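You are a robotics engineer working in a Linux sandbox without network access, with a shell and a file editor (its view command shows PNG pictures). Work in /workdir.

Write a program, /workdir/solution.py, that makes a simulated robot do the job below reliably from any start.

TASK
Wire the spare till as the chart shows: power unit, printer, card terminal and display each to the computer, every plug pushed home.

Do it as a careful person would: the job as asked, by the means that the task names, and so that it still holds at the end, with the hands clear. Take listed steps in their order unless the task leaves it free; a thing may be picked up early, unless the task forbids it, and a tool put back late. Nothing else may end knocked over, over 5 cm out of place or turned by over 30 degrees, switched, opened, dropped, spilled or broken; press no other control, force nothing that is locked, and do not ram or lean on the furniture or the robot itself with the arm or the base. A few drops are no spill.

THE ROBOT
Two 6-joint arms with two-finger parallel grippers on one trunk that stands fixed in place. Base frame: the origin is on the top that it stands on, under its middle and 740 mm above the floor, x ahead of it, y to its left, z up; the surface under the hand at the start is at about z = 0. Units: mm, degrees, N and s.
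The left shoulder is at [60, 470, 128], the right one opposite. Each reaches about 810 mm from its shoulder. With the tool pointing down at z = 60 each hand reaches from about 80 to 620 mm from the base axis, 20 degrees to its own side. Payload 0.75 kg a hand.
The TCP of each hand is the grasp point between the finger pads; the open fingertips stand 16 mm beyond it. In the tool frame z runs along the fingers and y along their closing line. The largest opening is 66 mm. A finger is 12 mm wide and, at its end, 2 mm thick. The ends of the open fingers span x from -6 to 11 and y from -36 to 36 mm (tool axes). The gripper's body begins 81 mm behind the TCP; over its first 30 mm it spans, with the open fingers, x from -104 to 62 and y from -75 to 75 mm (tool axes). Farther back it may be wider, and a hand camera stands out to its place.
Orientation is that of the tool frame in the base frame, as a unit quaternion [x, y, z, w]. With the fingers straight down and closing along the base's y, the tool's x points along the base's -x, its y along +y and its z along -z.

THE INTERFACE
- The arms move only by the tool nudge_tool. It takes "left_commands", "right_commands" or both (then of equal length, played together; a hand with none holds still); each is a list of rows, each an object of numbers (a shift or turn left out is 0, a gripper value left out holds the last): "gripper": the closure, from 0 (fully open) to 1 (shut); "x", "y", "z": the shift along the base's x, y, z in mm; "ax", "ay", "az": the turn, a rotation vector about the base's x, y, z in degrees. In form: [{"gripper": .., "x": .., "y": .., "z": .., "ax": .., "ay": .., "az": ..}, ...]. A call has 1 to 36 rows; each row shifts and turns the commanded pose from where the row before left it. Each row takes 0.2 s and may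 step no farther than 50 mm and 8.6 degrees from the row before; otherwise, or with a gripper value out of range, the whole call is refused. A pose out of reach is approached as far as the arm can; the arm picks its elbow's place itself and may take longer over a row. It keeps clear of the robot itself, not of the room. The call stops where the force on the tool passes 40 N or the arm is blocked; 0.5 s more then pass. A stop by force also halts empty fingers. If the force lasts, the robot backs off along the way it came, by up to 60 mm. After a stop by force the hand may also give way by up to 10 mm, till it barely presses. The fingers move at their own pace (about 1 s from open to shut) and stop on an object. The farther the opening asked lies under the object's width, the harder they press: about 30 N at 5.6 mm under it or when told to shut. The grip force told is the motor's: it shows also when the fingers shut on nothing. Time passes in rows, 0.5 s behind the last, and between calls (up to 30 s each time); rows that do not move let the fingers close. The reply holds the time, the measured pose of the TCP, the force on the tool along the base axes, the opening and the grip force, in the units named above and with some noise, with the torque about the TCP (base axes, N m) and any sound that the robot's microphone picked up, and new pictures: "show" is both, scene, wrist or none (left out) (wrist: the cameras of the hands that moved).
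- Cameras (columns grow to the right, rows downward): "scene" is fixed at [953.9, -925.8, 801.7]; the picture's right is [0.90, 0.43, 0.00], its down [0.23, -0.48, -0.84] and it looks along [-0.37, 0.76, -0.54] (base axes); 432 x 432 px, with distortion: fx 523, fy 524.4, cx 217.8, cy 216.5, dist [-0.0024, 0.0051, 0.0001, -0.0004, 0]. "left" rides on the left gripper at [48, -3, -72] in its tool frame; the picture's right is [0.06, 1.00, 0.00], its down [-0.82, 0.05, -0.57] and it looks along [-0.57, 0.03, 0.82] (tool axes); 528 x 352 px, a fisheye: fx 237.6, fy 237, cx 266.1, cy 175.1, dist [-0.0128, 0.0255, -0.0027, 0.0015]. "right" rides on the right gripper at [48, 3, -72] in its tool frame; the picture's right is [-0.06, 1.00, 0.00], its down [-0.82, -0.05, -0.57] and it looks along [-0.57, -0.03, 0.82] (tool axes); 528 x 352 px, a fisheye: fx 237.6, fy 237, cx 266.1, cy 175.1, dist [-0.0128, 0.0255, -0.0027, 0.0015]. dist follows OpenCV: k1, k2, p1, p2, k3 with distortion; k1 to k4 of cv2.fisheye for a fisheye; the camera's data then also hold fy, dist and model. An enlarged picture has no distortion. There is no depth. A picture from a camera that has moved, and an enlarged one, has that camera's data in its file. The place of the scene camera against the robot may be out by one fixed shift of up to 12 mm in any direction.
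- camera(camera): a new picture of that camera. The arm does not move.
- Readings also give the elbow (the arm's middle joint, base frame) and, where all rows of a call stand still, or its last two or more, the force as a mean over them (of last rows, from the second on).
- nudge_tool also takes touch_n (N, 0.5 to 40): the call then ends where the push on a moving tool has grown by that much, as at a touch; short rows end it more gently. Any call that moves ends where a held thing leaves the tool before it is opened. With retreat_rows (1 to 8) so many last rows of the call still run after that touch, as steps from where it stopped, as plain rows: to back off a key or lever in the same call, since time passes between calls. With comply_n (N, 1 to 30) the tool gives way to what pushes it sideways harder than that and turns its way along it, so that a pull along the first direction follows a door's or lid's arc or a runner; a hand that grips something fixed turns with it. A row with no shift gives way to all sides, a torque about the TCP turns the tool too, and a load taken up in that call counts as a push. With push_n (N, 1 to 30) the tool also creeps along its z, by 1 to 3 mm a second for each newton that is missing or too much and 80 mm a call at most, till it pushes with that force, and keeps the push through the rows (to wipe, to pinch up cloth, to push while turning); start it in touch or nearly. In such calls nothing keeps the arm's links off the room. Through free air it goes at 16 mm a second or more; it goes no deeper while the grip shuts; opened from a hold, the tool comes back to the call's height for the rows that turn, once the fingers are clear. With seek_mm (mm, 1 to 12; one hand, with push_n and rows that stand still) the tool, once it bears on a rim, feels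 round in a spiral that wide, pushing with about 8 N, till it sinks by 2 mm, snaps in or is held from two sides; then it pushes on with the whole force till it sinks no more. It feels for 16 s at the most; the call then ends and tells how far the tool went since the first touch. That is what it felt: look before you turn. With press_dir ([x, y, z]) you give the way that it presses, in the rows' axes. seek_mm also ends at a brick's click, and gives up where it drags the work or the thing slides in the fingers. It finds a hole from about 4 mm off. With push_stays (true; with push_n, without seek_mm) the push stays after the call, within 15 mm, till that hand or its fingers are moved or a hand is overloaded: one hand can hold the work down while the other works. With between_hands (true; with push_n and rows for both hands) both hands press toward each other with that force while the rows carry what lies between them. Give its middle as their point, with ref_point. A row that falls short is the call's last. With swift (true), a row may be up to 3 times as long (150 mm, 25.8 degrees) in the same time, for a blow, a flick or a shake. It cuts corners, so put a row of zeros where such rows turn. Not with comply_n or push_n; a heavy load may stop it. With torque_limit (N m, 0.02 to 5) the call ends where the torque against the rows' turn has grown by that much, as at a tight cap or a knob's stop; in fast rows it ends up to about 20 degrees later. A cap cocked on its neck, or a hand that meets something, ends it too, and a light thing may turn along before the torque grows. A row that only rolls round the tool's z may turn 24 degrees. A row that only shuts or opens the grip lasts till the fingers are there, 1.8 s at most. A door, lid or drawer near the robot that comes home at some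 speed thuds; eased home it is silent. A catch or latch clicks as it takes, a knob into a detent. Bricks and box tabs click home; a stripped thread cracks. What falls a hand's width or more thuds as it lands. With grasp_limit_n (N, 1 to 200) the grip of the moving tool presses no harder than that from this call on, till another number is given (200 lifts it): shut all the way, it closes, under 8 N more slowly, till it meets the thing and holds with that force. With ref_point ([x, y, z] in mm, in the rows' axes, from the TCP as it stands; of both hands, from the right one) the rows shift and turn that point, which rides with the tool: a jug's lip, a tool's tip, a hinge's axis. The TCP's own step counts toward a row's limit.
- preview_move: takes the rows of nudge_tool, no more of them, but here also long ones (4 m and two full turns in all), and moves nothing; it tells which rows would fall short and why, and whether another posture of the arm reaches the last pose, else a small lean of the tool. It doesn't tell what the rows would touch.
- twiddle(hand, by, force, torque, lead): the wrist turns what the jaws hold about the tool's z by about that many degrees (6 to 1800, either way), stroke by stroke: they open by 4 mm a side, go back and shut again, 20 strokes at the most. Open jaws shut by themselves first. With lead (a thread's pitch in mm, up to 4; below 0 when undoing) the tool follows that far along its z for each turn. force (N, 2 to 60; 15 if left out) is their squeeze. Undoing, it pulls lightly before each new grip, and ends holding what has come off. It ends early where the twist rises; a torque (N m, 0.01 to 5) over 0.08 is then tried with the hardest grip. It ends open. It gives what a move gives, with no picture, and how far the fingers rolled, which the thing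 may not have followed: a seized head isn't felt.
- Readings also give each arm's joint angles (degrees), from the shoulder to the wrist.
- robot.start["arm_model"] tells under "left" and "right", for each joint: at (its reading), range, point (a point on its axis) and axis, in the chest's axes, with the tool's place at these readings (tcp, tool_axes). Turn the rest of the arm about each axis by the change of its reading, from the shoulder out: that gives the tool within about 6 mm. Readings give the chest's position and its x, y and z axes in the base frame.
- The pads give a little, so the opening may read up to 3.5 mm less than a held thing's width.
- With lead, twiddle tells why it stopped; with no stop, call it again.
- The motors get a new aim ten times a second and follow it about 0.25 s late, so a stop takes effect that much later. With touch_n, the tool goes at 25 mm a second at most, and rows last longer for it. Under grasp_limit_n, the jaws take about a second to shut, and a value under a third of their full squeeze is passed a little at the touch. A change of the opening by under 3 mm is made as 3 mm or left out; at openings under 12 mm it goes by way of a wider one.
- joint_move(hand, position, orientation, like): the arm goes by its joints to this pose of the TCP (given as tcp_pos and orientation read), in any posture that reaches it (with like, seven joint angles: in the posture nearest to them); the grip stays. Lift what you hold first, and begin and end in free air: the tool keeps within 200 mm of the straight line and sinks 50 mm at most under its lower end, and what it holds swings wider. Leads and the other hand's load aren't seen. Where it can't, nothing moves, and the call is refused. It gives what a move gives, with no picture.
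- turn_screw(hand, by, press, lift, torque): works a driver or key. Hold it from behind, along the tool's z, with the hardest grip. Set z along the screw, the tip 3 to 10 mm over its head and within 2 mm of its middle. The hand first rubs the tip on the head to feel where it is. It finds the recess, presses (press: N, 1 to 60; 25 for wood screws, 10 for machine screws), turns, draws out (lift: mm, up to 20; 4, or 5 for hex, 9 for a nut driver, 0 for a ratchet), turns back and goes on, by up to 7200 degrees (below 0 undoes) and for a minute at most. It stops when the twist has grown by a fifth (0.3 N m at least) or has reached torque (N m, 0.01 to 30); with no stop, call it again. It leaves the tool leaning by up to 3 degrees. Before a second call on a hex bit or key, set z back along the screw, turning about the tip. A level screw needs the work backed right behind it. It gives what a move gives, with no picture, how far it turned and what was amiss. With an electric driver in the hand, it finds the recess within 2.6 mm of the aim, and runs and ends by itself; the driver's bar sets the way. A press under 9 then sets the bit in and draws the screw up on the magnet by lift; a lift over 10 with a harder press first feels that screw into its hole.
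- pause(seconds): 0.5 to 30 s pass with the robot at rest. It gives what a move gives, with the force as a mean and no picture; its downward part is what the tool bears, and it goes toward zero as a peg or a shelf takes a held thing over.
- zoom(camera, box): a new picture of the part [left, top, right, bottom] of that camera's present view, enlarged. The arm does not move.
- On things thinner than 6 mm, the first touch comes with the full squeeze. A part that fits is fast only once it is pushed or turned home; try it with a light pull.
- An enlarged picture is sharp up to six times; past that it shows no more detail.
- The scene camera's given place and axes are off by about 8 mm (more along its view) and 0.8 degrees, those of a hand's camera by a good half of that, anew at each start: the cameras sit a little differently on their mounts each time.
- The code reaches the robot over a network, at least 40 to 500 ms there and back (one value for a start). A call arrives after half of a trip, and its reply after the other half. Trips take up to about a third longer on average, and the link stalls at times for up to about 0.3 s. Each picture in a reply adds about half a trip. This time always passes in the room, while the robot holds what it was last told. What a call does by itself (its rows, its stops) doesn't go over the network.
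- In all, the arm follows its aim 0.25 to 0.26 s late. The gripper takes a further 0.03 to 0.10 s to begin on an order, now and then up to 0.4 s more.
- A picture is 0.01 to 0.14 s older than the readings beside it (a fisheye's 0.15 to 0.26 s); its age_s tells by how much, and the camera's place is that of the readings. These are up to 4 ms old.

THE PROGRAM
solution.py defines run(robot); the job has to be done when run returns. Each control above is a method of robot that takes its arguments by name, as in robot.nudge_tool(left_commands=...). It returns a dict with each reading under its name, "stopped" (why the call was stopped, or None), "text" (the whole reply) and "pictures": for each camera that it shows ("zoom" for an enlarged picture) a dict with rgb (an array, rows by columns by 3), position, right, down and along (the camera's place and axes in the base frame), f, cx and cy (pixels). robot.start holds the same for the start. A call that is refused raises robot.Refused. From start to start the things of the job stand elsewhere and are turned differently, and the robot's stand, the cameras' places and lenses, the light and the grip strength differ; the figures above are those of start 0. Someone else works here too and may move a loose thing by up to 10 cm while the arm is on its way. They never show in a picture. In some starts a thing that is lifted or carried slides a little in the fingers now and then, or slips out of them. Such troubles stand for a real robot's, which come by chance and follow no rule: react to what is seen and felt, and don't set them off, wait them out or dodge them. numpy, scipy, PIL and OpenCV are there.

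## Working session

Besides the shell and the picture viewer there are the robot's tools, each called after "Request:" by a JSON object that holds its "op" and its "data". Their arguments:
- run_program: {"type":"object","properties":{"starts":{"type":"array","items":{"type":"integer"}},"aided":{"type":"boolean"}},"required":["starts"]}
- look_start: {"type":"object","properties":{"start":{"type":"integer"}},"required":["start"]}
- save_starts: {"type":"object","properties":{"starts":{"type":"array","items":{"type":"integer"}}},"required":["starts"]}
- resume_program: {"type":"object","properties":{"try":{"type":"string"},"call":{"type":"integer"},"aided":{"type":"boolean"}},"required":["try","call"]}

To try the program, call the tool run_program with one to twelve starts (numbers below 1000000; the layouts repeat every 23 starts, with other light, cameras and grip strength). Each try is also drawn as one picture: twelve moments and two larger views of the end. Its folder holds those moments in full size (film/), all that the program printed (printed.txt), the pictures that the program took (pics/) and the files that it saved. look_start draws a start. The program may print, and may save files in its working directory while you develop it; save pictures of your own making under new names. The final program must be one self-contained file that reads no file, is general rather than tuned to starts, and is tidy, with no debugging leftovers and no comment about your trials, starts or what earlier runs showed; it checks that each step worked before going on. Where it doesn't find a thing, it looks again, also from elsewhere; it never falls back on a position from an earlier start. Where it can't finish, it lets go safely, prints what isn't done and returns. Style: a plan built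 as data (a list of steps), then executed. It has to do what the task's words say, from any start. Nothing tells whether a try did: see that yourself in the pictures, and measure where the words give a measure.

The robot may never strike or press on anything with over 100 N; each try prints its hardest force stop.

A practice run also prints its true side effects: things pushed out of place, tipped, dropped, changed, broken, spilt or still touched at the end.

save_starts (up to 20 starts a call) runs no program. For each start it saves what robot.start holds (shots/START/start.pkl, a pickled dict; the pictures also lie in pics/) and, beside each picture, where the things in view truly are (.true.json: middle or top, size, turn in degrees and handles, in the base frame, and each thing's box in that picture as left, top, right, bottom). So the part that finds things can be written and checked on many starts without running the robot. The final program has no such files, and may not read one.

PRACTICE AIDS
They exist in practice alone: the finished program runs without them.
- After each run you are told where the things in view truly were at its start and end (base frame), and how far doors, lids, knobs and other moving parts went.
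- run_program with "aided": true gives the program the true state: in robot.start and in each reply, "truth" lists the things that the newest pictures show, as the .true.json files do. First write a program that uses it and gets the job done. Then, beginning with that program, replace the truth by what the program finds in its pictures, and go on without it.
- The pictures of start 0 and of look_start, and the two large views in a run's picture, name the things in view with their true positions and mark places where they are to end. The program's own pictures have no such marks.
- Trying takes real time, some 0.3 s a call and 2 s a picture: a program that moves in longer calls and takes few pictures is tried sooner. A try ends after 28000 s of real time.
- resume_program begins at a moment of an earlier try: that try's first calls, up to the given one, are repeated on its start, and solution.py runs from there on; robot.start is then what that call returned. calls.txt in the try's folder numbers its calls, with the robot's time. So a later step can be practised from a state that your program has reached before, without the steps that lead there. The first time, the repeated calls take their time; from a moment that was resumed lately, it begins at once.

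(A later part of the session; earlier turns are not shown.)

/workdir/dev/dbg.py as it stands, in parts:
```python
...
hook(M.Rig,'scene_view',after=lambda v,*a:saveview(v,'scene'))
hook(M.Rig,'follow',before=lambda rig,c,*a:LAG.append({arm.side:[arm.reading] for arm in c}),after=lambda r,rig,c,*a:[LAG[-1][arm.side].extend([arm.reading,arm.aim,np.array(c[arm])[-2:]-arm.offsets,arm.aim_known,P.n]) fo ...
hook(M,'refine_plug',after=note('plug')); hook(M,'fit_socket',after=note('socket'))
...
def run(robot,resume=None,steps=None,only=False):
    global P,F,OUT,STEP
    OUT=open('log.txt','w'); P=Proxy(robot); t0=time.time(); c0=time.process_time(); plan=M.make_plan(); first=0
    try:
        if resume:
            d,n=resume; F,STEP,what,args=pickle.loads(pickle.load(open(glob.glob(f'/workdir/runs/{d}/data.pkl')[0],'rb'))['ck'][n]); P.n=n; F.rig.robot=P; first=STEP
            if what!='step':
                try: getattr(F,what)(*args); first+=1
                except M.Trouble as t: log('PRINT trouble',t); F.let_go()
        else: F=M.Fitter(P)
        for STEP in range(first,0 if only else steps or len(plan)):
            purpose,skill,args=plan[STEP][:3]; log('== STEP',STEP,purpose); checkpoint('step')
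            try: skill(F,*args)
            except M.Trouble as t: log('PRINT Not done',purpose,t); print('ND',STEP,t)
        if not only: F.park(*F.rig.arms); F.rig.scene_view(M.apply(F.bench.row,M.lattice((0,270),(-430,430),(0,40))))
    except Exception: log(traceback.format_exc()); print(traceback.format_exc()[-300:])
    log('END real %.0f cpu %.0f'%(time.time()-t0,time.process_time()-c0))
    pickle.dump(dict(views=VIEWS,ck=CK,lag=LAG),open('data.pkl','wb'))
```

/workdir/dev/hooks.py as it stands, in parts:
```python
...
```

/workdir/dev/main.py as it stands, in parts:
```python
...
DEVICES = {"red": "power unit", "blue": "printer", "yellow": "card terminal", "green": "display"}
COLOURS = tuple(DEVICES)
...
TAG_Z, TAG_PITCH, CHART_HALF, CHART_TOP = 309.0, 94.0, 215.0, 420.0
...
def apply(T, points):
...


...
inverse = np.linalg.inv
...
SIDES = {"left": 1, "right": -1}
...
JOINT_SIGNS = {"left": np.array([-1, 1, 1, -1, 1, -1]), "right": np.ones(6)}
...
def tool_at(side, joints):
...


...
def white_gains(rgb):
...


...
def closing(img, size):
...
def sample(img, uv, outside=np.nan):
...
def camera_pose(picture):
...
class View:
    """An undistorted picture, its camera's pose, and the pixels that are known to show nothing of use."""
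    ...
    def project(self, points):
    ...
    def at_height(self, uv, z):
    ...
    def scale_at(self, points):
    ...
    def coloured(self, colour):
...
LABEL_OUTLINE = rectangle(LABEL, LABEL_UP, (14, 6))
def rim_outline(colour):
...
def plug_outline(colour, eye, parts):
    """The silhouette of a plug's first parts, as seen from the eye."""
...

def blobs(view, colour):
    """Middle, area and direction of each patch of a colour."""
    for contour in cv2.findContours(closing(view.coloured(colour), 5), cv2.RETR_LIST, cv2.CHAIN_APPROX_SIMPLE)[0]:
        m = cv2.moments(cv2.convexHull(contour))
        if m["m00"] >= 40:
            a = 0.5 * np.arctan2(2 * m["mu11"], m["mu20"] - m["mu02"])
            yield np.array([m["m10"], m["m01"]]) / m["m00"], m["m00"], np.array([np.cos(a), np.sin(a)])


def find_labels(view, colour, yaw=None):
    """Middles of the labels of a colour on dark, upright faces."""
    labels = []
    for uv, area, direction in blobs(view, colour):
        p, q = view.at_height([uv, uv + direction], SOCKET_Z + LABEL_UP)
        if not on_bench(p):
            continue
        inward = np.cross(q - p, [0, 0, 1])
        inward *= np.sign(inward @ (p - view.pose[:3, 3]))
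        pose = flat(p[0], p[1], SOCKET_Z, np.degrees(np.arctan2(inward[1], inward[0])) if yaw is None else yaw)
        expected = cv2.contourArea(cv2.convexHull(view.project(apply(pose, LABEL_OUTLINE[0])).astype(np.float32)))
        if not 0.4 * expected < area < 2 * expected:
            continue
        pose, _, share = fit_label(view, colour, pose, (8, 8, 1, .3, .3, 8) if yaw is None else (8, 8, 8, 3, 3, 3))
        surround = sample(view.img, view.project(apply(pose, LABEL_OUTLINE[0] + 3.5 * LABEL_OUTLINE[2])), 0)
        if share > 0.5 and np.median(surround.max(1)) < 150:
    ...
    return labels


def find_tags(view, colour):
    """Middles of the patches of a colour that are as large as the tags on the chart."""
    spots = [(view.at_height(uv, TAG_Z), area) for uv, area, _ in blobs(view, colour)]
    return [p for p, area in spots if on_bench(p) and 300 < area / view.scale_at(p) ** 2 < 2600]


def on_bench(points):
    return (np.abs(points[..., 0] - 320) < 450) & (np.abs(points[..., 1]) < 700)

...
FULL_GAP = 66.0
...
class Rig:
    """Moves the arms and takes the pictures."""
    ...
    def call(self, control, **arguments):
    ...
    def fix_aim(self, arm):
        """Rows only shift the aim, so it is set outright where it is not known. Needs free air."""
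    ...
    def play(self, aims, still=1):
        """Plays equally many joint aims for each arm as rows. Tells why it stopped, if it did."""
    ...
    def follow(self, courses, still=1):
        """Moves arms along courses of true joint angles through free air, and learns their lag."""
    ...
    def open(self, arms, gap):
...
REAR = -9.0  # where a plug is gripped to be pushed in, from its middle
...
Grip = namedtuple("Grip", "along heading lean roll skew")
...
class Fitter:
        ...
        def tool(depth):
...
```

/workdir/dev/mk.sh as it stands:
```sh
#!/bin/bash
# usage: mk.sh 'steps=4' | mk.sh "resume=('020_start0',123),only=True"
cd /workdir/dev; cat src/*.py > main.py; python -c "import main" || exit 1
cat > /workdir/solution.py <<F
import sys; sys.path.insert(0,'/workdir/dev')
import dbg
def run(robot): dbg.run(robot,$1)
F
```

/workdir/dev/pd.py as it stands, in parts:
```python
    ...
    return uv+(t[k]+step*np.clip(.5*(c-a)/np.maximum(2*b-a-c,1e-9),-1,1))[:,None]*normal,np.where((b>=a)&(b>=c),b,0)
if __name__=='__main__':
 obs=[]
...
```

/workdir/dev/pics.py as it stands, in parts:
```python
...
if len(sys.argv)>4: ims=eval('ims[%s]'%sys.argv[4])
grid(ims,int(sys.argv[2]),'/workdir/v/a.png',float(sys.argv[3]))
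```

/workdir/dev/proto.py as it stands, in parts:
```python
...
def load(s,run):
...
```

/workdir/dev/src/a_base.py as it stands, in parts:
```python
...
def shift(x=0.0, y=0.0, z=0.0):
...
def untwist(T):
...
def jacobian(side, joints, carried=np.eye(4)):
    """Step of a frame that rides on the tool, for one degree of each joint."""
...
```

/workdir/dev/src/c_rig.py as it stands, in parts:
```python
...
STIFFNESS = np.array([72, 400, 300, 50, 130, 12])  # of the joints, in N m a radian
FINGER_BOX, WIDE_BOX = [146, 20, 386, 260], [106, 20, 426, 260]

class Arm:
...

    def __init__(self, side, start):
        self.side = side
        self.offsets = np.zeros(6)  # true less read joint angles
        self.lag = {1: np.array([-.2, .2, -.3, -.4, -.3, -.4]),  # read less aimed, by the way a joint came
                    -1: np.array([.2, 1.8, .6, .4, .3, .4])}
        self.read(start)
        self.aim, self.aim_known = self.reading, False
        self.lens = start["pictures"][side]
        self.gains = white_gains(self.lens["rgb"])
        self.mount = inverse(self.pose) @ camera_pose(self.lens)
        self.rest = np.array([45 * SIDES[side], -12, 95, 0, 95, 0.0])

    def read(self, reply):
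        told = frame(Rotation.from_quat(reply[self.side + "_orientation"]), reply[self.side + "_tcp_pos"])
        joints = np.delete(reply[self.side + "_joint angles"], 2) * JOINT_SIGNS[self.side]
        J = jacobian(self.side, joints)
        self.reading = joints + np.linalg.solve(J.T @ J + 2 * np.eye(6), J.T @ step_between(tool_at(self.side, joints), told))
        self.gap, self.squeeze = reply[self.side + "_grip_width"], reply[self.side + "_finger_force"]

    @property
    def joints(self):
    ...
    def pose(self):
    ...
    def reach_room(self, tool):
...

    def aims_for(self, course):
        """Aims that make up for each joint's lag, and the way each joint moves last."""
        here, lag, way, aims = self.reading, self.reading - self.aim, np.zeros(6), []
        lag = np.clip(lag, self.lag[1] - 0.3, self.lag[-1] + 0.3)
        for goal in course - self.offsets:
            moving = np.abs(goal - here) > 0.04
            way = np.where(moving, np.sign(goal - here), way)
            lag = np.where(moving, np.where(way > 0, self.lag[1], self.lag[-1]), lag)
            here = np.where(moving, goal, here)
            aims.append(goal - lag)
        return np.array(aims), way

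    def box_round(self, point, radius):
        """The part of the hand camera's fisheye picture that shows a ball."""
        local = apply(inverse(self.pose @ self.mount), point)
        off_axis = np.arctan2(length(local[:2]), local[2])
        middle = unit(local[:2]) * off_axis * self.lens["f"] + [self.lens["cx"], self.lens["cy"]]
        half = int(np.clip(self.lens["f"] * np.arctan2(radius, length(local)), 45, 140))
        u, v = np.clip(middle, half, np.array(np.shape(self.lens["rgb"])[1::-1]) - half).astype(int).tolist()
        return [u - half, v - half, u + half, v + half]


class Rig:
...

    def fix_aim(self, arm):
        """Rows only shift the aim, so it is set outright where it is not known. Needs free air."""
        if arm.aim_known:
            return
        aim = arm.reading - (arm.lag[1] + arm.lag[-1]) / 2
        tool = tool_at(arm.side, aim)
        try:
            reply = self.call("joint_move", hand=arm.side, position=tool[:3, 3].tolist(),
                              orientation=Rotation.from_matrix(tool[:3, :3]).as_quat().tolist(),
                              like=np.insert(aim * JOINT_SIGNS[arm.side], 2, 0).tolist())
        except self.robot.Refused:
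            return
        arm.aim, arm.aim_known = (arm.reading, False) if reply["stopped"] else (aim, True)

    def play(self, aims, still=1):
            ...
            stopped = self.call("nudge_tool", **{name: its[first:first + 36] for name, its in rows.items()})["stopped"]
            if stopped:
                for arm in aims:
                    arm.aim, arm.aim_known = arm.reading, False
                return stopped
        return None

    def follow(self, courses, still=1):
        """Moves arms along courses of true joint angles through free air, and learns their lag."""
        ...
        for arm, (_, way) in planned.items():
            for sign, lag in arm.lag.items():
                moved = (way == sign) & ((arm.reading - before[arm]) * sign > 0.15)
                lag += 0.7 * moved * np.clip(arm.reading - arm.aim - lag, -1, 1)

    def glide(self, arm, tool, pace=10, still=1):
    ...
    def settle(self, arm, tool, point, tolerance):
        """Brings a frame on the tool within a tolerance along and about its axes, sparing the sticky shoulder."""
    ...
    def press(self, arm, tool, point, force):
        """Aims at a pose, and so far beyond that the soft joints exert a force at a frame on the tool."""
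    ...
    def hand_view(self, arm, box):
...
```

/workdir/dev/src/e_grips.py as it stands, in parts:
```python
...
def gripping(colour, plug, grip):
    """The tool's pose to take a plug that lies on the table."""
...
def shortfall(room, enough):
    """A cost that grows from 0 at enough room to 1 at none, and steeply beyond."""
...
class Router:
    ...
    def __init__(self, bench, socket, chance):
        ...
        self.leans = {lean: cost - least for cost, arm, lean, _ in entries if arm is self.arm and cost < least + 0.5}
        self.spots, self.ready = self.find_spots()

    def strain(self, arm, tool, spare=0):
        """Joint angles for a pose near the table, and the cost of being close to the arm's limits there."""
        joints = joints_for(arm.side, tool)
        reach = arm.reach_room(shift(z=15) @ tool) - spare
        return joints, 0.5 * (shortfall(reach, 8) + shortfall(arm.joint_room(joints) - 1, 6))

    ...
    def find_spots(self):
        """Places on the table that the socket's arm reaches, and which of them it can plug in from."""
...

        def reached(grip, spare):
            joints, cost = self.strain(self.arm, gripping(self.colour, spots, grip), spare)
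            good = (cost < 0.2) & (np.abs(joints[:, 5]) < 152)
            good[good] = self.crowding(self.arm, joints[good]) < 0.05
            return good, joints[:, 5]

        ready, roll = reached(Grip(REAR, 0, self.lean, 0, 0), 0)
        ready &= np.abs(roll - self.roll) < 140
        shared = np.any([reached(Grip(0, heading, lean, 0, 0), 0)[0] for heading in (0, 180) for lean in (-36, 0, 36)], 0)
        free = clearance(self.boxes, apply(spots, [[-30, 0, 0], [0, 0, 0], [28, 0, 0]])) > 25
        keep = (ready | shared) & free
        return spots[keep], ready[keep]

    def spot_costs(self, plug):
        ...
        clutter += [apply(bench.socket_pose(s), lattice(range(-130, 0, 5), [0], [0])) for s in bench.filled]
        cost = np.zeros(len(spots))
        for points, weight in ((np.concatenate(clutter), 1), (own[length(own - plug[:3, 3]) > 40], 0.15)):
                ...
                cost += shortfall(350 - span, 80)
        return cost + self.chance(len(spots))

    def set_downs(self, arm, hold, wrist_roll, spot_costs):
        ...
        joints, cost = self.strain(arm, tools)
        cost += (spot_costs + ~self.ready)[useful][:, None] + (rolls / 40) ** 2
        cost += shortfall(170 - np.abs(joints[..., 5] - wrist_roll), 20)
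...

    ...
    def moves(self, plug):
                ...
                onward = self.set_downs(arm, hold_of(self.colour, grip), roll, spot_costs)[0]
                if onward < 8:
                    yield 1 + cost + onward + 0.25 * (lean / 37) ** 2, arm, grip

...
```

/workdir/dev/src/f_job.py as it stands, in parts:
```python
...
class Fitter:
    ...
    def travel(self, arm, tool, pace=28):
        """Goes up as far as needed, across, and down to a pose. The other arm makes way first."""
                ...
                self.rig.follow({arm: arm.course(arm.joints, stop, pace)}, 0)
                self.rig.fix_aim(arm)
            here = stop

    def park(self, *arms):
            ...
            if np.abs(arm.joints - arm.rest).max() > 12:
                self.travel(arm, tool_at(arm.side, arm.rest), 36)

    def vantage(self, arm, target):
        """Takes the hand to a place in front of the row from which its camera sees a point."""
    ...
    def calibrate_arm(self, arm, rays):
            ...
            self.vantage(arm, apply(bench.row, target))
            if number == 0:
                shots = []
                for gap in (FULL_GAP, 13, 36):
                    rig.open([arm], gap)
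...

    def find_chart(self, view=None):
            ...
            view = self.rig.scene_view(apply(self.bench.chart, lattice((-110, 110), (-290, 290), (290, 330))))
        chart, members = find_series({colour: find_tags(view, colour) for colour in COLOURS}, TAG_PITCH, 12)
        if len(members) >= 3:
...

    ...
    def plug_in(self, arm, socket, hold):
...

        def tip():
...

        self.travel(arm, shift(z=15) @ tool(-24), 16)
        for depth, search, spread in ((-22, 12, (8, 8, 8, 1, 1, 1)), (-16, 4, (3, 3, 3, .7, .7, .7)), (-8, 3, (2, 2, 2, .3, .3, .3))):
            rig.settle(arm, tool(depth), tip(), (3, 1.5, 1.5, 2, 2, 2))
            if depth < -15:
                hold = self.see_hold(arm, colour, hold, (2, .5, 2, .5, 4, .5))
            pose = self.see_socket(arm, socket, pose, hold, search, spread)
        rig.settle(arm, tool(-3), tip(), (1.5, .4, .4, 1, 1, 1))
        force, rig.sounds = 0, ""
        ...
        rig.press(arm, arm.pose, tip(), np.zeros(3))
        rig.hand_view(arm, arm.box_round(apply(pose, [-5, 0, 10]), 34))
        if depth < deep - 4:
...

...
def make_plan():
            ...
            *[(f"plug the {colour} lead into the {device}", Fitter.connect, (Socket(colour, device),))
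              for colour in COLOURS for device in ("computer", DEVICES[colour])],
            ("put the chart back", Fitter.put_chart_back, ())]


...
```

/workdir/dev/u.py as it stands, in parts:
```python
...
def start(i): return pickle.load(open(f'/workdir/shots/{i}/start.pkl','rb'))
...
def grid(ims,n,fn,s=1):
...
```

```bash
cd /workdir/dev; cat > d.py <<'E'
import sys,glob,pickle,cv2,numpy as np
import main as M
from main import *
from u import grid
np.set_printoptions(precision=2,suppress=True,linewidth=200)
M.DBG=print
def data(run): return pickle.load(open(sorted(glob.glob(f'/workdir/runs/{run}/data.pkl'))[-1],'rb'))
def view(d):
    v=View(dict(rgb=cv2.imdecode(np.frombuffer(d['jpg'],np.uint8),1)[...,::-1],f=d['focal'],cx=d['centre'][0]+.5,cy=d['centre'][1]+.5),1,d['pose']); v.hidden=cv2.imdecode(d['hidden'],0); return v
def state(D,n): return pickle.loads(D['ck'][max(k for k in D['ck'] if k<=n)])[0]
def rgb(v,g=.8): return np.ascontiguousarray((255*(np.clip(v.img,0,255)/255)**g).astype(np.uint8))
def dots(im,uv,col=(255,0,255)):
    for p in uv: cv2.circle(im,tuple(np.clip(p,-1e4,1e4).round().astype(int)),1,col,-1)
def top(v,row,y=430,k=1.25):
    yy,xx=np.meshgrid(np.arange(-y,y,k),np.arange(-60,270,k))
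    return np.ascontiguousarray(sample(v.img,v.project(apply(row,np.stack([xx,yy,0*xx+3],-1))),0).clip(0,255).astype(np.uint8))
def pic(D,n):
    d=D['views'][n]; v=view(d); im=rgb(v)
    for kind,a,r in d.get('fits',[]):
        if kind=='plug': dots(im,v.project(apply(r[0],plug_outline(a[0],(inverse(r[0])@v.pose)[:3,3],3)[0])))
        else: dots(im,v.project(apply(r[0],np.r_[rim_outline(a[0])[0],LABEL_OUTLINE[0]])),(0,255,255))
    if d['name']=='scene': im=cv2.resize(im,(528,528),interpolation=cv2.INTER_AREA)
    cv2.putText(im,str(n),(5,30),0,1,(255,0,255),2); return im
if __name__=='__main__':
    # d.py RUN cols scale calls... | d.py RUN cols scale scene [from to]
    ims=[]
    for run in sorted(glob.glob('/workdir/runs/'+sys.argv[1])):
      D=data(run.split('/')[-1]); a=sys.argv[4:]
      if a[0] in ('scene','last'):
        row=state(D,1e9).bench.row; lo,hi=map(int,a[1:]) if a[1:] else (0,1e9)
        N=[n for n,d in D['views'].items() if d['name']=='scene' and lo<=n<=hi]
        for n in N[-1:] if a[0]=='last' else N:
                im=top(view(D['views'][n]),row); cv2.putText(im,run.split('start')[1]+':'+str(n),(5,30),0,1,(255,0,255),2)
                if (im.max(2)>0).mean()>.5: ims.append(im)
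      else:
        for x in a:
            lo,hi=map(int,(x.split('-')*2)[:2]); ims+=[pic(D,n) for n in D['views'] if lo<=n<=hi and (lo==hi or D['views'][n]['name']!='scene')]
    grid(ims,int(sys.argv[2]),'/workdir/v/a.png',float(sys.argv[3]))
E
python d.py '020*' 5 .55 17 21 23 26 29 121 122 132 154 253; cp ../v/a.png ../v/b.png; python d.py '020*' 2 .9 scene 50 200; python - <<'E'
from d import *
D=data('020*')
for l in D['lag']:
    for h,a in l.items():
        if len(a)>1 and (172<a[5]<182 or 197<a[5]<207 or 117<a[5]<138): print(a[5],h[0],'q',a[1][1:3],'d',(a[3][-1]-a[0])[:5],'miss',(a[1]-a[3][-1])[:5],'lag',(a[1]-a[2])[:5])
v=view(D['views'][17])
for c in COLOURS: print(c,[(v.at_height(uv,TAG_Z)[:2].round(),int(a/v.scale_at(v.at_height(uv,TAG_Z))**2)) for uv,a,_ in blobs(v,c) if on_bench(v.at_height(uv,TAG_Z)) and a>300])
E
```

```text
118 r q [54.14 38.82] d [ 0.25  0.    1.09 -0.13 -0.83] miss [-0.24 -0.2   0.99  0.04 -0.68] lag [-0.15  1.43  1.59  0.03 -0.77]
119 r q [54.14 38.18] d [ 0.22 -0.   -0.59  0.    0.31] miss [-0.19 -0.   -0.05 -0.11  0.09] lag [-0.1   1.43  2.03 -0.08 -0.72]
120 r q [54.08 38.41] d [ 0.21  0.    0.05  0.06 -0.07] miss [-0.22 -0.06  0.19  0.12 -0.19] lag [-0.13  1.37  1.48  0.01 -0.76]
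123 r q [52.1  41.41] d [ 1.68 -2.49  4.51 -2.25 -3.1 ] miss [-0.04  0.51 -1.52  0.18  1.  ] lag [ 0.05  2.56 -0.09  0.17  0.3 ]
124 r q [52.1  41.41] d [ 0.02  0.    0.56 -0.13 -0.2 ] miss [-0.02 -0.   -0.56  0.13  0.2 ] lag [0.03 2.56 0.17 0.25 0.2 ]
125 r q [52.11 41.39] d [ 0.02  0.    0.56 -0.13 -0.2 ] miss [-0.01  0.01 -0.58  0.09  0.26] lag [0.02 2.57 0.15 0.21 0.26]
126 r q [52.11 41.39] d [ 0.01  0.    0.56 -0.11 -0.24] miss [-0.01 -0.   -0.56  0.11  0.24] lag [0.01 2.57 0.17 0.22 0.24]
127 r q [52.11 41.39] d [ 0.01  0.    0.56 -0.11 -0.24] miss [-0.01 -0.   -0.56  0.11  0.24] lag [-0.    2.57  0.17  0.22  0.24]
130 r q [48.5  48.15] d [ 0.81 -3.62  7.52 -0.48 -4.7 ] miss [-0.15  0.01 -0.76 -0.11  0.34] lag [-0.09  2.42 -0.04  0.01  0.34]
131 r q [48.06 49.51] d [ 0.16  0.    0.73  0.07 -0.3 ] miss [-0.04 -0.44  0.63 -0.07 -0.62] lag [-0.08  1.98  0.82 -0.1  -0.38]
133 r q [46.93 51.29] d [ 0.55 -0.8   1.77 -0.19 -0.69] miss [-0.13 -0.33  0.    0.12  0.04] lag [-0.18  2.08  0.64  0.16 -0.16]
134 r q [46.91 51.53] d [ 0.14  0.    0.61 -0.12 -0.59] miss [ 0.02 -0.01 -0.37 -0.17  0.25] lag [-0.11  2.07  0.27 -0.13  0.08]
135 r q [46.9  51.62] d [-0.01  0.    0.39  0.14 -0.28] miss [ 0.07 -0.01 -0.3  -0.16  0.06] lag [-0.05  2.06  0.08 -0.18  0.07]
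136 r q [46.9  51.97] d [-0.07  0.    0.31  0.16 -0.08] miss [ 0.08 -0.    0.04 -0.09 -0.16] lag [ 0.07  2.06  0.41 -0.11 -0.1 ]
137 r q [46.87 52.3 ] d [-0.08  0.   -0.03  0.09  0.15] miss [ 0.07 -0.03  0.36 -0.07  0.49] lag [ 0.06  2.03  0.77 -0.1  -0.26]
173 l q [49.28 50.77] d [-1.24  2.84  1.24  0.98 -2.64] miss [ 0.53 -0.05  0.12 -0.16 -0.67] lag [ 0.51  0.86 -0.04 -0.12 -0.24]
175 l q [50.66 51.03] d [-0.49  0.88  1.1   0.18 -1.33] miss [ 0.12  0.5  -0.85  0.01  0.5 ] lag [ 0.47  1.37 -0.92 -0.07  0.46]
176 l q [51.01 49.1 ] d [-0.14 -0.   -0.06  0.05  0.35] miss [ 0.02  0.35 -1.87  0.17  0.68] lag [ 0.46  1.72 -0.6   0.1   0.45]
177 l q [50.96 49.57] d [-0.11  0.    1.2   0.05 -0.03] miss [ 0.12 -0.05 -0.74 -0.05 -0.05] lag [ 0.55  1.67 -1.4  -0.01  0.4 ]
178 l q [50.92 50.47] d [-0.11  0.    0.83  0.03 -0.05] miss [ 0.11 -0.04  0.07 -0.05 -0.09] lag [ 0.55  1.63 -1.11 -0.05  0.22]
180 l q [50.76 45.21] d [-0.   -1.89 -4.51 -0.02  6.34] miss [-0.01  1.77 -0.86  0.02 -0.21] lag [ 0.39  3.3  -0.3   0.07  0.04]
198 l q [64.39 18.8 ] d [ 0.33  0.94  3.75  0.09 -4.02] miss [ 0.54  1.27 -4.35  0.09  2.12] lag [-0.12  3.77 -5.25  0.13  3.07]
200 l q [64.39 20.63] d [-0.52  0.11  4.35 -0.11 -3.49] miss [ 0.49 -0.11 -2.51  0.09  0.25] lag [ 0.58  3.09 -3.42  0.05  1.9 ]
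201 l q [66.04 20.1 ] d [-0.49  0.    2.69 -0.05 -0.38] miss [ 0.35  1.65 -3.22  0.06  0.5 ] lag [ 0.44  3.63 -4.82  0.02  2.32]
202 l q [67.4 17.4] d [-0.35 -0.   -0.07 -0.08  1.43] miss [ 0.4   1.35 -2.63  0.16  1.8 ] lag [ 0.49  3.33 -4.62  0.12  1.63]
203 l q [68.87 14.49] d [-0.43 -0.   -0.09 -0.07 -0.16] miss [ 0.26  1.48 -2.81  0.11  1.26] lag [ 0.35  3.45 -5.5   0.06  3.08]
204 l q [69.39 13.48] d [-0.29 -0.   -0.17 -0.01  0.4 ] miss [ 0.32  0.52 -0.84  0.01  0.27] lag [ 0.6   2.49 -4.23  0.08  0.8 ]
206 l q [61.83 24.72] d [ 0.   -9.25 10.84  0.   -1.58] miss [-0.06  1.49  1.58 -0.11 -1.53] lag [ 0.51  3.16 -0.03 -0.04 -0.81]
red [(array([ 602., -524.]), 143), (array([ 601., -371.]), 118), (array([ 604., -270.]), 71), (array([ 653., -214.]), 3210), (array([ 611., -159.]), 140), (array([ 240., -268.]), 740), (array([ 159., -193.]), 86), (array([ 158., -193.]), 1488)]
blue [(array([ 601., -448.]), 113), (array([ 600., -337.]), 98), (array([ 294., -401.]), 424), (array([ 709., -234.]), 3165), (array([ 246., -186.]), 693), (array([ 164., -101.]), 1363), (array([285.,  33.]), 437), (array([622., 193.]), 1984), (array([378., 188.]), 3427), (array([263., 267.]), 197), (array([234., 268.]), 200), (array([209., 267.]), 323), (array([166., 267.]), 176), (array([748., 673.]), 1178), (array([457., 651.]), 1929), (array([126., 508.]), 235), (array([ 87., 507.]), 241), (array([328., 648.]), 463), (array([ 48., 506.]), 250), (array([  9., 505.]), 237), (array([-68., 501.]), 217), (array([-108.,  502.]), 233), (array([ 70., 646.]), 5197)]
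yellow [(array([ 685., -496.]), 4454), (array([ 587., -429.]), 66), (array([ 600., -303.]), 118), (array([ 599., -203.]), 98), (array([213., -60.]), 3368)]
green [(array([ 714., -419.]), 4171), (array([ 600., -269.]), 84), (array([256., -21.]), 571), (array([619., 276.]), 551), (array([584., 275.]), 487), (array([550., 274.]), 457), (array([519., 273.]), 518), (array([488., 273.]), 549), (array([176.,  82.]), 1222), (array([452., 272.]), 459), (array([422., 271.]), 537), (array([499., 305.]), 13235)]
```

View /workdir/v/b.png

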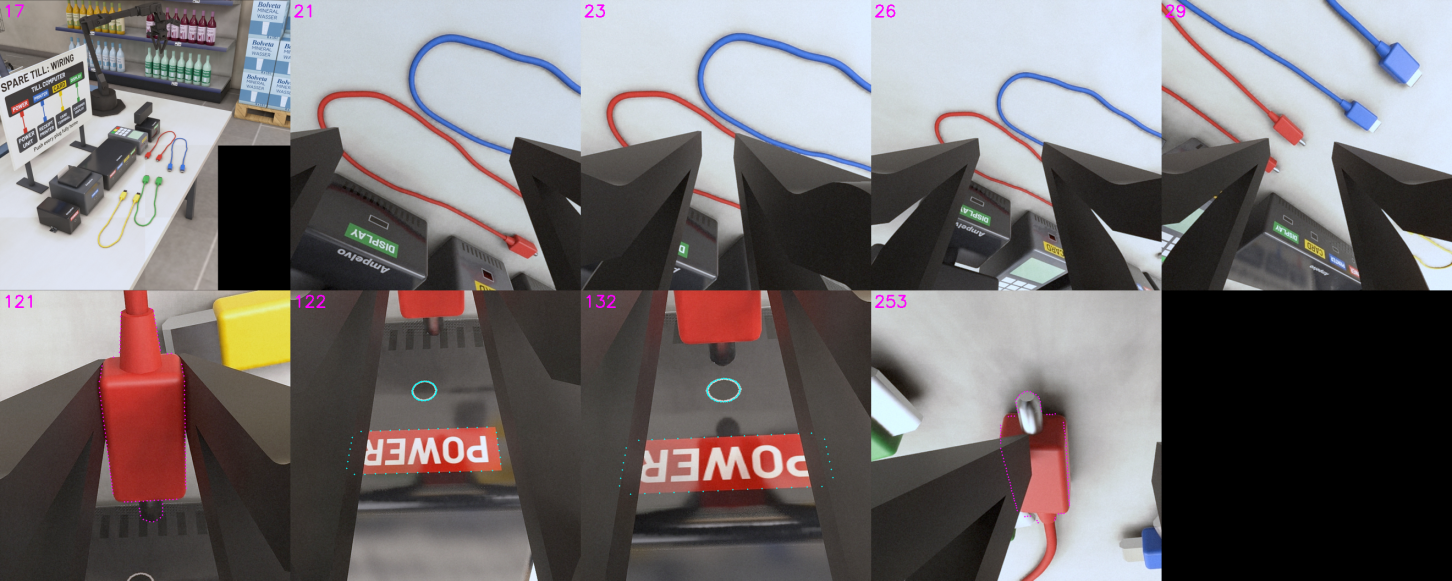

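View /workdir/v/a.png

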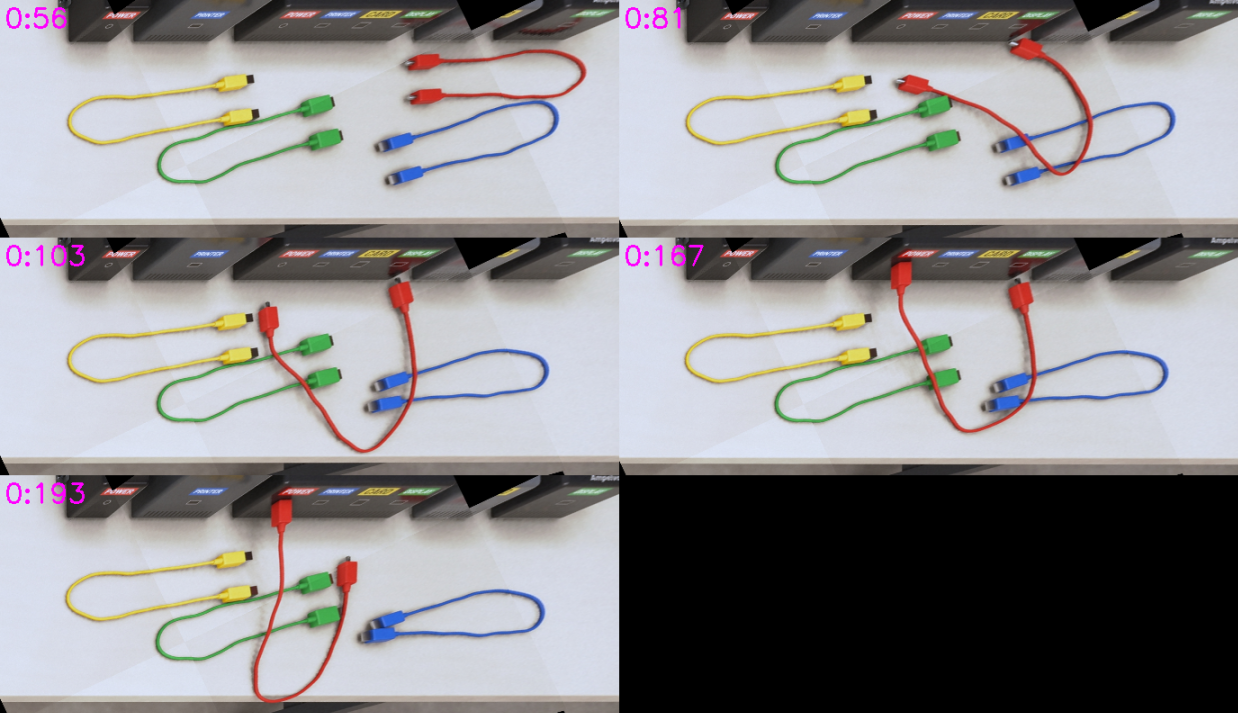

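```bash
cd /workdir; cat > solution.py <<'E'
import sys; sys.path.insert(0,'/workdir/dev')
from main import *
import pickle
def run(robot):
    rig=Rig(robot); arm=rig.arms[1]; rig.fix_aim(arm); R={}
    rig.follow({arm:np.linspace(arm.joints,[5,0,80,0,95,0],17)[1:]})
    for name,q in (('A',[-20,40,52,0,86,20]),('B',[-20,50,30,0,96,20])):
        rig.follow({arm:np.linspace(arm.joints,np.array(q)-[1,0,2,0,0,0],17)[1:]}); 
        def rec(k): R.setdefault(name+k,[]).append(np.r_[arm.aim,arm.reading])
        for i in range(3): rig.play({arm:[arm.aim]},0); rec('still')
        for k,d,n in (('elbow',[0,0,.1,0,0,0],22),('waist',[.1,0,0,0,0,0],10),('elbow-',[0,0,-.1,0,0,0],22),('pitch',[0,0,0,0,.15,0],12)):
            for i in range(n): rig.play({arm:[arm.aim+d]},0); rec(k)
        for i in range(22):
            arm.aim=arm.aim+[0,0,.1,0,0,0]; tool=tool_at(arm.side,arm.aim)
            rig.call("joint_move", hand=arm.side, position=tool[:3, 3].tolist(),orientation=Rotation.from_matrix(tool[:3, :3]).as_quat().tolist(),like=np.insert(arm.aim, 2, 0).tolist()); rec('jm')
    pickle.dump(R,open('r.pkl','wb'))
E
```

```text
(no output)
```

Request:
{"op": "run_program", "data": {"starts": [0], "aided": true}}

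```text
start 0: the program ran to its end; ended at 169 s after 186 calls; force stops 0; side effects: none; picture: runs/021_start0/film.png
truly, at the start (base frame, mm): red lead middle [473.0, 280.0, 3.0]; red plug middle [504.0, 152.0, 6.0], turned -177.0 degrees; red plug middle [456.0, 149.0, 6.0], turned -177.0 degrees; blue lead middle [555.0, 243.0, 3.0]; blue plug middle [614.0, 124.0, 6.0], turned -164.0 degrees; blue plug middle [567.0, 111.0, 6.0], turned -164.0 degrees; yellow lead middle [526.0, -241.0, 3.0]; yellow plug middle [531.0, -108.0, 6.0], turned 8.0 degrees; yellow plug middle [484.0, -114.0, 6.0], turned 8.0 degrees; green lead middle [575.0, -120.0, 3.0]; green plug middle [563.0, 11.0, 6.0], turned 13.0 degrees; green plug middle [517.0, 0.0, 6.0], turned 13.0 degrees; wiring chart middle [169.0, -50.0, 210.0], turned 86.0 degrees
truly, at the end (base frame, mm): red lead middle [473.0, 280.0, 3.0]; red plug middle [504.0, 152.0, 6.0], turned -177.0 degrees; red plug middle [456.0, 149.0, 6.0], turned -177.0 degrees; blue lead middle [555.0, 243.0, 3.0]; blue plug middle [614.0, 124.0, 6.0], turned -164.0 degrees; blue plug middle [567.0, 111.0, 6.0], turned -164.0 degrees; yellow lead middle [526.0, -241.0, 3.0]; yellow plug middle [531.0, -108.0, 6.0], turned 8.0 degrees; yellow plug middle [484.0, -114.0, 6.0], turned 8.0 degrees; green lead middle [575.0, -120.0, 3.0]; green plug middle [563.0, 11.0, 6.0], turned 13.0 degrees; green plug middle [517.0, 0.0, 6.0], turned 13.0 degrees; wiring chart middle [169.0, -50.0, 210.0], turned 86.0 degrees
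```

```bash
cd /workdir/dev; python - <<'E'
from d import *
R=pickle.load(open('../runs/021_start0/r.pkl','rb'))
for k,a in R.items():
    a=np.array(a); L=a[:,6:]-a[:,:6]
    print(k,'first',L[0])
    for j in range(6):
        if np.ptp(L[:,j])>.07: print('   j',j,' '.join('%d'%round(x*100) for x in L[:,j]))
E
```

```text
Astill first [ 0.2  -0.01  1.41 -0.24  0.14  0.11]
Aelbow first [ 0.21  0.02  1.27 -0.2  -0.03  0.11]
   j 0 21 21 18 16 14 13 13 13 13 13 13 13 14 14 14 14 14 15 15 5 5 5
   j 1 2 3 16 17 37 37 37 37 37 37 37 37 38 42 60 71 71 72 72 70 70 70
   j 2 127 115 107 98 89 81 71 61 51 41 31 21 55 87 51 20 10 -2 -12 -10 -17 -27
   j 3 -20 -20 3 -2 -2 1 1 1 1 1 1 1 -2 1 1 1 1 1 1 2 2 2
   j 4 -3 -5 -9 -16 -15 -14 -14 -14 -14 -14 -14 -14 -32 -40 -6 3 3 12 12 14 16 16
   j 5 11 11 13 9 12 12 12 12 12 12 12 12 12 12 8 9 9 9 9 2 2 2
Awaist first [-0.05  0.7  -0.27  0.02  0.16  0.02]
   j 0 -5 -17 -23 -21 -19 -18 -26 -23 -17 -17
   j 1 70 75 71 73 84 89 89 92 89 89
   j 2 -27 -20 16 20 3 -1 -1 -10 8 23
   j 4 16 11 -2 22 37 35 34 23 13 6
   j 5 2 2 10 10 9 9 10 -1 1 4
Aelbow- first [-0.15  0.91  0.32  0.02  0.05  0.05]
   j 2 32 44 54 8 18 14 24 2 12 22 29 38 48 58 68 30 22 30 40 50 47 82
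   j 3 2 2 2 2 2 2 2 2 2 2 19 19 19 19 19 23 23 23 23 23 22 22
   j 4 5 7 7 42 42 39 39 65 65 65 14 13 13 13 13 44 45 44 44 44 -9 -23
   j 5 5 5 5 5 5 5 5 12 12 12 12 12 12 12 12 12 12 12 12 12 11 12
Apitch first [-0.13  0.87  0.9   0.23 -0.4   0.12]
   j 2 90 90 66 27 66 66 69 89 92 92 91 91
   j 3 23 23 19 22 22 22 18 21 21 21 -8 -8
   j 4 -40 -55 16 31 4 -11 -23 -39 -48 -63 -12 -27
   j 5 12 12 12 12 12 12 9 8 8 8 -8 -8
Ajm first [-0.1   0.87  0.82 -0.08 -0.26 -0.08]
   j 2 82 72 63 77 67 60 12 2 -8 -18 29 49 70 80 82 79 84 84 74 80 69 59
   j 3 -8 -8 -8 -8 -8 -8 -8 -8 -8 -8 -8 -5 -8 -5 -8 -8 -8 -8 -8 13 13 14
   j 4 -26 -26 -26 -40 -40 -39 36 36 36 36 5 -16 -36 -44 -44 -44 -46 -45 -45 -16 -16 -16
   j 5 -8 -8 -8 -9 1 2 2 2 2 2 2 1 2 9 12 12 12 12 12 -19 -19 -16
Bstill first [ 0.13  0.6   0.63  0.1  -0.3  -0.12]
Belbow first [ 0.13  0.63  0.47  0.1  -0.27 -0.12]
   j 0 13 13 12 16 16 12 12 14 12 3 3 5 2 5 4 4 5 5 5 7 7 7
   j 1 63 94 93 104 105 102 97 106 100 107 101 105 96 101 106 107 109 124 153 159 160 157
   j 2 47 4 -5 57 47 63 110 67 27 55 56 116 5 -25 -42 36 86 -65 -32 48 39 34
   j 4 -27 16 18 -20 -20 -43 -66 -40 -12 -24 -26 -61 17 39 40 -12 -37 57 63 -1 -1 -4
   j 5 -12 -13 -13 -9 -9 -11 -11 -10 -11 -20 -20 -19 -20 -19 -20 -24 -23 -23 -23 -22 -22 -22
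Bwaist first [-0.03  1.58  0.3   0.1  -0.08 -0.22]
   j 0 -3 -12 -20 -17 -14 -15 -14 -22 -20 -21
   j 1 158 158 158 156 165 175 175 213 218 222
   j 2 30 31 31 -6 -154 -182 -183 -263 -272 -202
   j 4 -8 -7 -7 -5 109 123 121 163 170 123
   j 5 -22 -12 -11 7 -1 -1 -1 -1 6 16
Belbow- first [-0.18  2.19 -1.92  0.08  1.   -0.01]
   j 1 219 225 219 219 216 216 243 233 236 258 260 248 250 251 251 251 263 261 254 251 246 245
   j 2 -192 -196 -176 -166 -185 -175 -220 -185 -194 -205 -151 -292 -271 -260 -250 -240 -42 -21 -11 -95 -186 -193
   j 3 8 8 8 8 8 8 8 8 9 9 9 9 9 9 9 9 -1 2 2 2 2 3
   j 4 100 107 104 104 129 129 156 131 139 136 110 188 176 176 176 176 33 26 23 79 126 140
   j 5 -1 -5 -5 -5 -5 -5 -4 -4 0 -1 0 1 7 7 7 7 7 7 7 6 7 11
Bpitch first [-0.14  2.43 -2.17  0.03  1.42  0.11]
   j 1 243 243 258 246 252 255 255 255 242 250 249 251
   j 2 -217 -217 -68 -144 -112 -73 -72 -72 -157 -75 -72 -75
   j 3 3 3 2 8 5 6 6 6 26 30 30 30
   j 4 142 127 50 89 70 40 27 12 102 52 35 22
   j 5 11 11 7 -15 -21 -22 -22 -22 -22 -21 -21 -21
Bjm first [-0.14  2.53 -0.45 -0.01  0.38 -0.22]
   j 1 253 255 256 190 173 176 180 187 188 187 176 176 186 185 183 188 189 184 184 186 186 188
   j 2 -45 -34 -43 95 -42 -58 -51 38 106 95 3 -7 4 54 49 64 55 26 16 58 45 108
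   j 4 38 39 40 -40 72 75 58 0 -43 -43 33 33 25 -14 -7 -25 -25 9 9 -9 -4 -41
```

```bash
cd /workdir/dev; cat > ed.py <<'E'
import re
def sub(f,old,new):
    p='/workdir/dev/src/'+f+'.py'; s=open(p).read(); assert s.count(old)==1,(f,s.count(old),old[:60]); open(p,'w').write(s.replace(old,new))
def redef(f,name,new):
    "replace a whole def (method or function)"
    p='/workdir/dev/src/'+f+'.py'; L=open(p).read().split('\n'); I=[i for i,l in enumerate(L) if re.match(r'(    )?def '+re.escape(name)+r'[(,)]',l)]; assert len(I)==1,(name,I); i=I[0]
    ind=len(L[i])-len(L[i].lstrip()); j=i+1
    while j<len(L) and (not L[j].strip() or len(L[j])-len(L[j].lstrip())>ind): j+=1
    k=j
    while not L[k-1].strip(): k-=1
    L[i:(k if new.strip() else j)]=new.strip('\n').split('\n') if new.strip() else []; open(p,'w').write('\n'.join(L))
E
python - <<'E'
from ed import *
redef('c_rig','__init__(self, side','''
    def __init__(self, side, start):
        self.side = side
        self.offsets = np.zeros(6)  # true less read joint angles
        self.lag = np.array([[-.2, .5, -.3, -.3, -.3, -.2], [.2, 2.1, .7, .3, .3, .2]])  # after rising, after falling
        self.doubt = np.diag(np.r_[LAG_SPREAD, LAG_SPREAD, np.zeros(6)] ** 2)  # covariance of the lags and the aim
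        self.read(start)
        self.set_aim(self.reading, 8)
        self.lens = start["pictures"][side]
        self.gains = white_gains(self.lens["rgb"])
        self.mount = inverse(self.pose) @ camera_pose(self.lens)
        self.rest = np.array([45 * SIDES[side], -12, 95, 0, 95, 0.0])

    def set_aim(self, aim, doubt):
        self.aim = aim
        self.doubt[12:], self.doubt[:, 12:] = 0, 0
        self.doubt[12:, 12:] = np.diag((doubt * AIM_SCATTER) ** 2)
''')
sub('c_rig','FINGER_BOX, WIDE_BOX = [146, 20, 386, 260], [106, 20, 426, 260]','''LAG_SPREAD = np.array([.1, .5, .2, .15, .15, .1])
AIM_SCATTER = np.array([.45, .45, .45, .05, .05, .05])  # what a call adds to the aim by chance
FINGER_BOX, WIDE_BOX = [146, 20, 386, 260], [116, 10, 416, 290]''')
sub('c_rig','''reply[self.side + "_finger_force"]
''','''reply[self.side + "_finger_force"]
        self.force = np.array(reply[self.side + "_ft_force"])
''')
redef('c_rig','aims_for','''
    def aims_for(self, course):
        """Aims that make up for each joint's lag, and the way each joint moves last."""
        here, way, aims = self.reading, np.zeros(6), []
        for goal in course - self.offsets:
            moving = np.abs(goal - here) > 0.04
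            way = np.where(moving, np.sign(goal - here), way)
            here = np.where(moving, goal, here)
            aims.append(goal - (self.lag[0] * (1 + way) + self.lag[1] * (1 - way)) / 2)
        return np.array(aims), way

    def learn(self, way, moved):
        """A Kalman filter for the lags and the aim, fed by the joints that slid to rest."""
        change = np.diag((LAG_SPREAD * min(0.05 + np.abs(moved).max() / 40, 1)) ** 2)
        self.doubt[:12, :12] += np.kron([[1, 0.6], [0.6, 1]], change)
        H = np.c_[np.diag(way > 0), np.diag(way < 0), np.linalg.pinv(jacobian(self.side, self.aim))][way != 0]
        surprise = (self.reading - self.aim)[way != 0] - H[:, :12] @ self.lag.ravel()
        gain = self.doubt @ H.T @ inverse(H @ self.doubt @ H.T + 0.05 ** 2 * np.eye(len(H)))
        self.doubt -= gain @ H @ self.doubt
        self.lag += (gain[:12] @ surprise).reshape(2, 6)
        self.aim = self.aim + np.linalg.pinv(jacobian(self.side, self.aim)) @ gain[12:] @ surprise
''')
redef('c_rig','fix_aim','''
    def fix_aim(self, arm):
        """Rows only shift the aim, and it strays, so it is set outright now and then. Needs free air."""
        aim = arm.reading - arm.lag.mean(0)
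        tool = tool_at(arm.side, aim)
        try:
            reply = self.call("joint_move", hand=arm.side, position=tool[:3, 3].tolist(),
                              orientation=Rotation.from_matrix(tool[:3, :3]).as_quat().tolist(),
                              like=np.insert(aim * JOINT_SIGNS[arm.side], 2, 0).tolist())
        except self.robot.Refused:
            return
        arm.set_aim(*((arm.reading, 8) if reply["stopped"] else (aim, 1)))
''')
sub('c_rig','''            if stopped:
                for arm in aims:
                    arm.aim, arm.aim_known = arm.reading, False
''','''            for arm in aims:
                arm.doubt[12:, 12:] += np.diag(AIM_SCATTER ** 2)
            if stopped:
                for arm in aims:
                    arm.set_aim(arm.reading, 8)
''')
sub('c_rig','''            for sign, lag in arm.lag.items():
                moved = (way == sign) & ((arm.reading - before[arm]) * sign > 0.15)
                lag += 0.7 * moved * np.clip(arm.reading - arm.aim - lag, -1, 1)
''','''            moved = arm.reading - before[arm]
            telling = (np.abs(moved) > 0.06) & ((way == 0) | (len(courses[arm]) == 1))
            arm.learn(np.where(telling, np.sign(moved), way), moved)
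''')
sub('b_vision','''def blobs(view, colour):
    """Middle, area and direction of each patch of a colour."""
    for contour in cv2.findContours(closing(view.coloured(colour), 5), cv2.RETR_LIST, cv2.CHAIN_APPROX_SIMPLE)[0]:''','''def blobs(mask):
    """Middle, area and direction of each patch in a mask."""
    for contour in cv2.findContours(mask, cv2.RETR_LIST, cv2.CHAIN_APPROX_SIMPLE)[0]:''')
sub('b_vision','direction in blobs(view, colour):','direction in blobs(closing(view.coloured(colour), 5)):')
redef('b_vision','find_tags','''
def find_tags(view, colour):
    """Middles of the patches of a colour that are as large as the tags on the chart, without their lines."""
    size = int(8 * view.scale_at([200, 0, TAG_Z])) | 1
    mask = cv2.morphologyEx(closing(view.coloured(colour), size), cv2.MORPH_OPEN, np.ones((size + 2, size + 2)))
    spots = [(view.at_height(uv, TAG_Z), area) for uv, area, _ in blobs(mask)]
    return [p for p, area in spots if on_bench(p) and 300 < area / view.scale_at(p) ** 2 < 2600]
''')
sub('f_job','''                self.rig.fix_aim(arm)
            here = stop''','''            here = stop''')
sub('f_job','''                self.travel(arm, tool_at(arm.side, arm.rest), 36)
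''','''                self.travel(arm, tool_at(arm.side, arm.rest), 36)
                self.rig.fix_aim(arm)
''')
sub('f_job','''            if number == 0:
                shots = []
                for gap in (FULL_GAP, 13, 36):''','''            if number == 2:
                shots = []
                for gap in (13, 36, FULL_GAP):''')
sub('f_job','''for colour in COLOURS for device in ("computer", DEVICES[colour])]''','''for colour in ("red", "blue", "green", "yellow") for device in (DEVICES[colour], "computer")]''')
sub('f_job','''        for depth, search, spread in ((-22, 12, (8, 8, 8, 1, 1, 1)), (-16, 4, (3, 3, 3, .7, .7, .7)), (-8, 3, (2, 2, 2, .3, .3, .3))):
            rig.settle(arm, tool(depth), tip(), (3, 1.5, 1.5, 2, 2, 2))
''','''        for depth, search, spread in ((-23, 12, (8, 8, 8, .3, .3, .3)), (-16, 4, (3, 3, 3, .1, .1, .1)), (-10, 3, (2, 2, 2, .05, .05, .05))):
            rig.glide(arm, tool(depth), 5)
''')
s=open('src/f_job.py').read(); a=s.index('        rig.settle(arm, tool(-3), tip()'); b=s.index('        rig.hand_view(arm, arm.box_round(apply(pose, [-5')
sub('f_job',s[a:b],'''        for depth in (-6, -3, -1, -9, -6, -3, -1, -9, -5, -2):
            rig.glide(arm, tool(depth), 5)
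            miss = untwist(inverse(pose) @ arm.pose @ tip())
            DBG("near", miss)
            if miss[0] > -4.5 and np.abs(miss[1:3]).max() < 0.6:
                break
        force, trim, drag, rig.sounds = 0, np.zeros(3), arm.force, ""
        depth = 1
        for _ in range(20):
            goal = tool(depth + 2) if depth < 3 else shift(*pose[:3, 0] * 1.5) @ arm.pose
            stopped = rig.press(arm, goal, tip(), force * pose[:3, 0] + trim)
            before, depth = depth, (inverse(pose) @ arm.pose @ tip())[0, 3]
            DBG("push", force, untwist(inverse(pose) @ arm.pose @ tip()), (drag - arm.force) @ pose[:3, :3], rig.sounds)
            if stopped or force >= 30 or (depth < 2 and force >= 9) or (rig.sounds and depth - before < 0.5):
                break
            trim += 0.6 * np.clip(force * pose[:3, 0] - (drag - arm.force), -6, 6) * (force > 0)
            if depth - before < 1.2:
                force += 3 if depth < 3 else 5
        rig.press(arm, arm.pose, tip(), np.zeros(3))
''')
sub('e_grips','''            return good, joints[:, 5]

        ready, roll = reached(Grip(REAR, 0, self.lean, 0, 0), 0)
        ready &= np.abs(roll - self.roll) < 140
        shared = np.any([reached(Grip(0, heading, lean, 0, 0), 0)[0] for heading in (0, 180) for lean in (-36, 0, 36)], 0)
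''','''            return np.where(good, 0.5 * shortfall(self.arm.reach_room(tools), 45), np.inf), joints[:, 5]

        direct, roll = stretch(Grip(REAR, 0, self.lean, 0, 0))
        ready = np.isfinite(direct) & (np.abs(roll - self.roll) < 140)
        anyhow = np.min([stretch(Grip(0, heading, lean, 0, 0))[0] for heading in (0, 180) for lean in (-36, 0, 36)], 0)
        cost = np.where(ready, direct, 2 * anyhow)
''')
sub('e_grips','''        def reached(grip, spare):
            joints, cost = self.strain(self.arm, gripping(self.colour, spots, grip), spare)
''','''        def stretch(grip):
            tools = gripping(self.colour, spots, grip)
            joints, cost = self.strain(self.arm, tools)
''')
sub('e_grips','''        keep = (ready | shared) & free
        return spots[keep], ready[keep]''','''        keep = np.isfinite(cost) & free
        return spots[keep], ready[keep], cost[keep]''')
sub('e_grips','self.spots, self.ready = self.find_spots()','self.spots, self.ready, self.stretch = self.find_spots()')
sub('e_grips','''    def strain(self, arm, tool, spare=0):''','''    def strain(self, arm, tool):''')
sub('e_grips','''@ tool) - spare
        return joints, 0.5 * (shortfall(reach, 8)''','''@ tool) - 2
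        return joints, 0.5 * (shortfall(reach, 14)''')
sub('e_grips','cost = np.zeros(len(spots))','cost = self.stretch.copy()')
sub('e_grips','''        return cost + self.chance(len(spots))''','''        return cost + ~self.ready * (0.7 + cost[self.ready].min(initial=5)) + self.chance(len(spots))''')
sub('e_grips','(spot_costs + ~self.ready)[useful]','spot_costs[useful]')
sub('e_grips','if onward < 8:','if onward < 12:')
E
sed -i 's/arm.aim_known,P.n/arm.lag.copy(),P.n/' dbg.py; ./mk.sh
```

```text
(no output)
```

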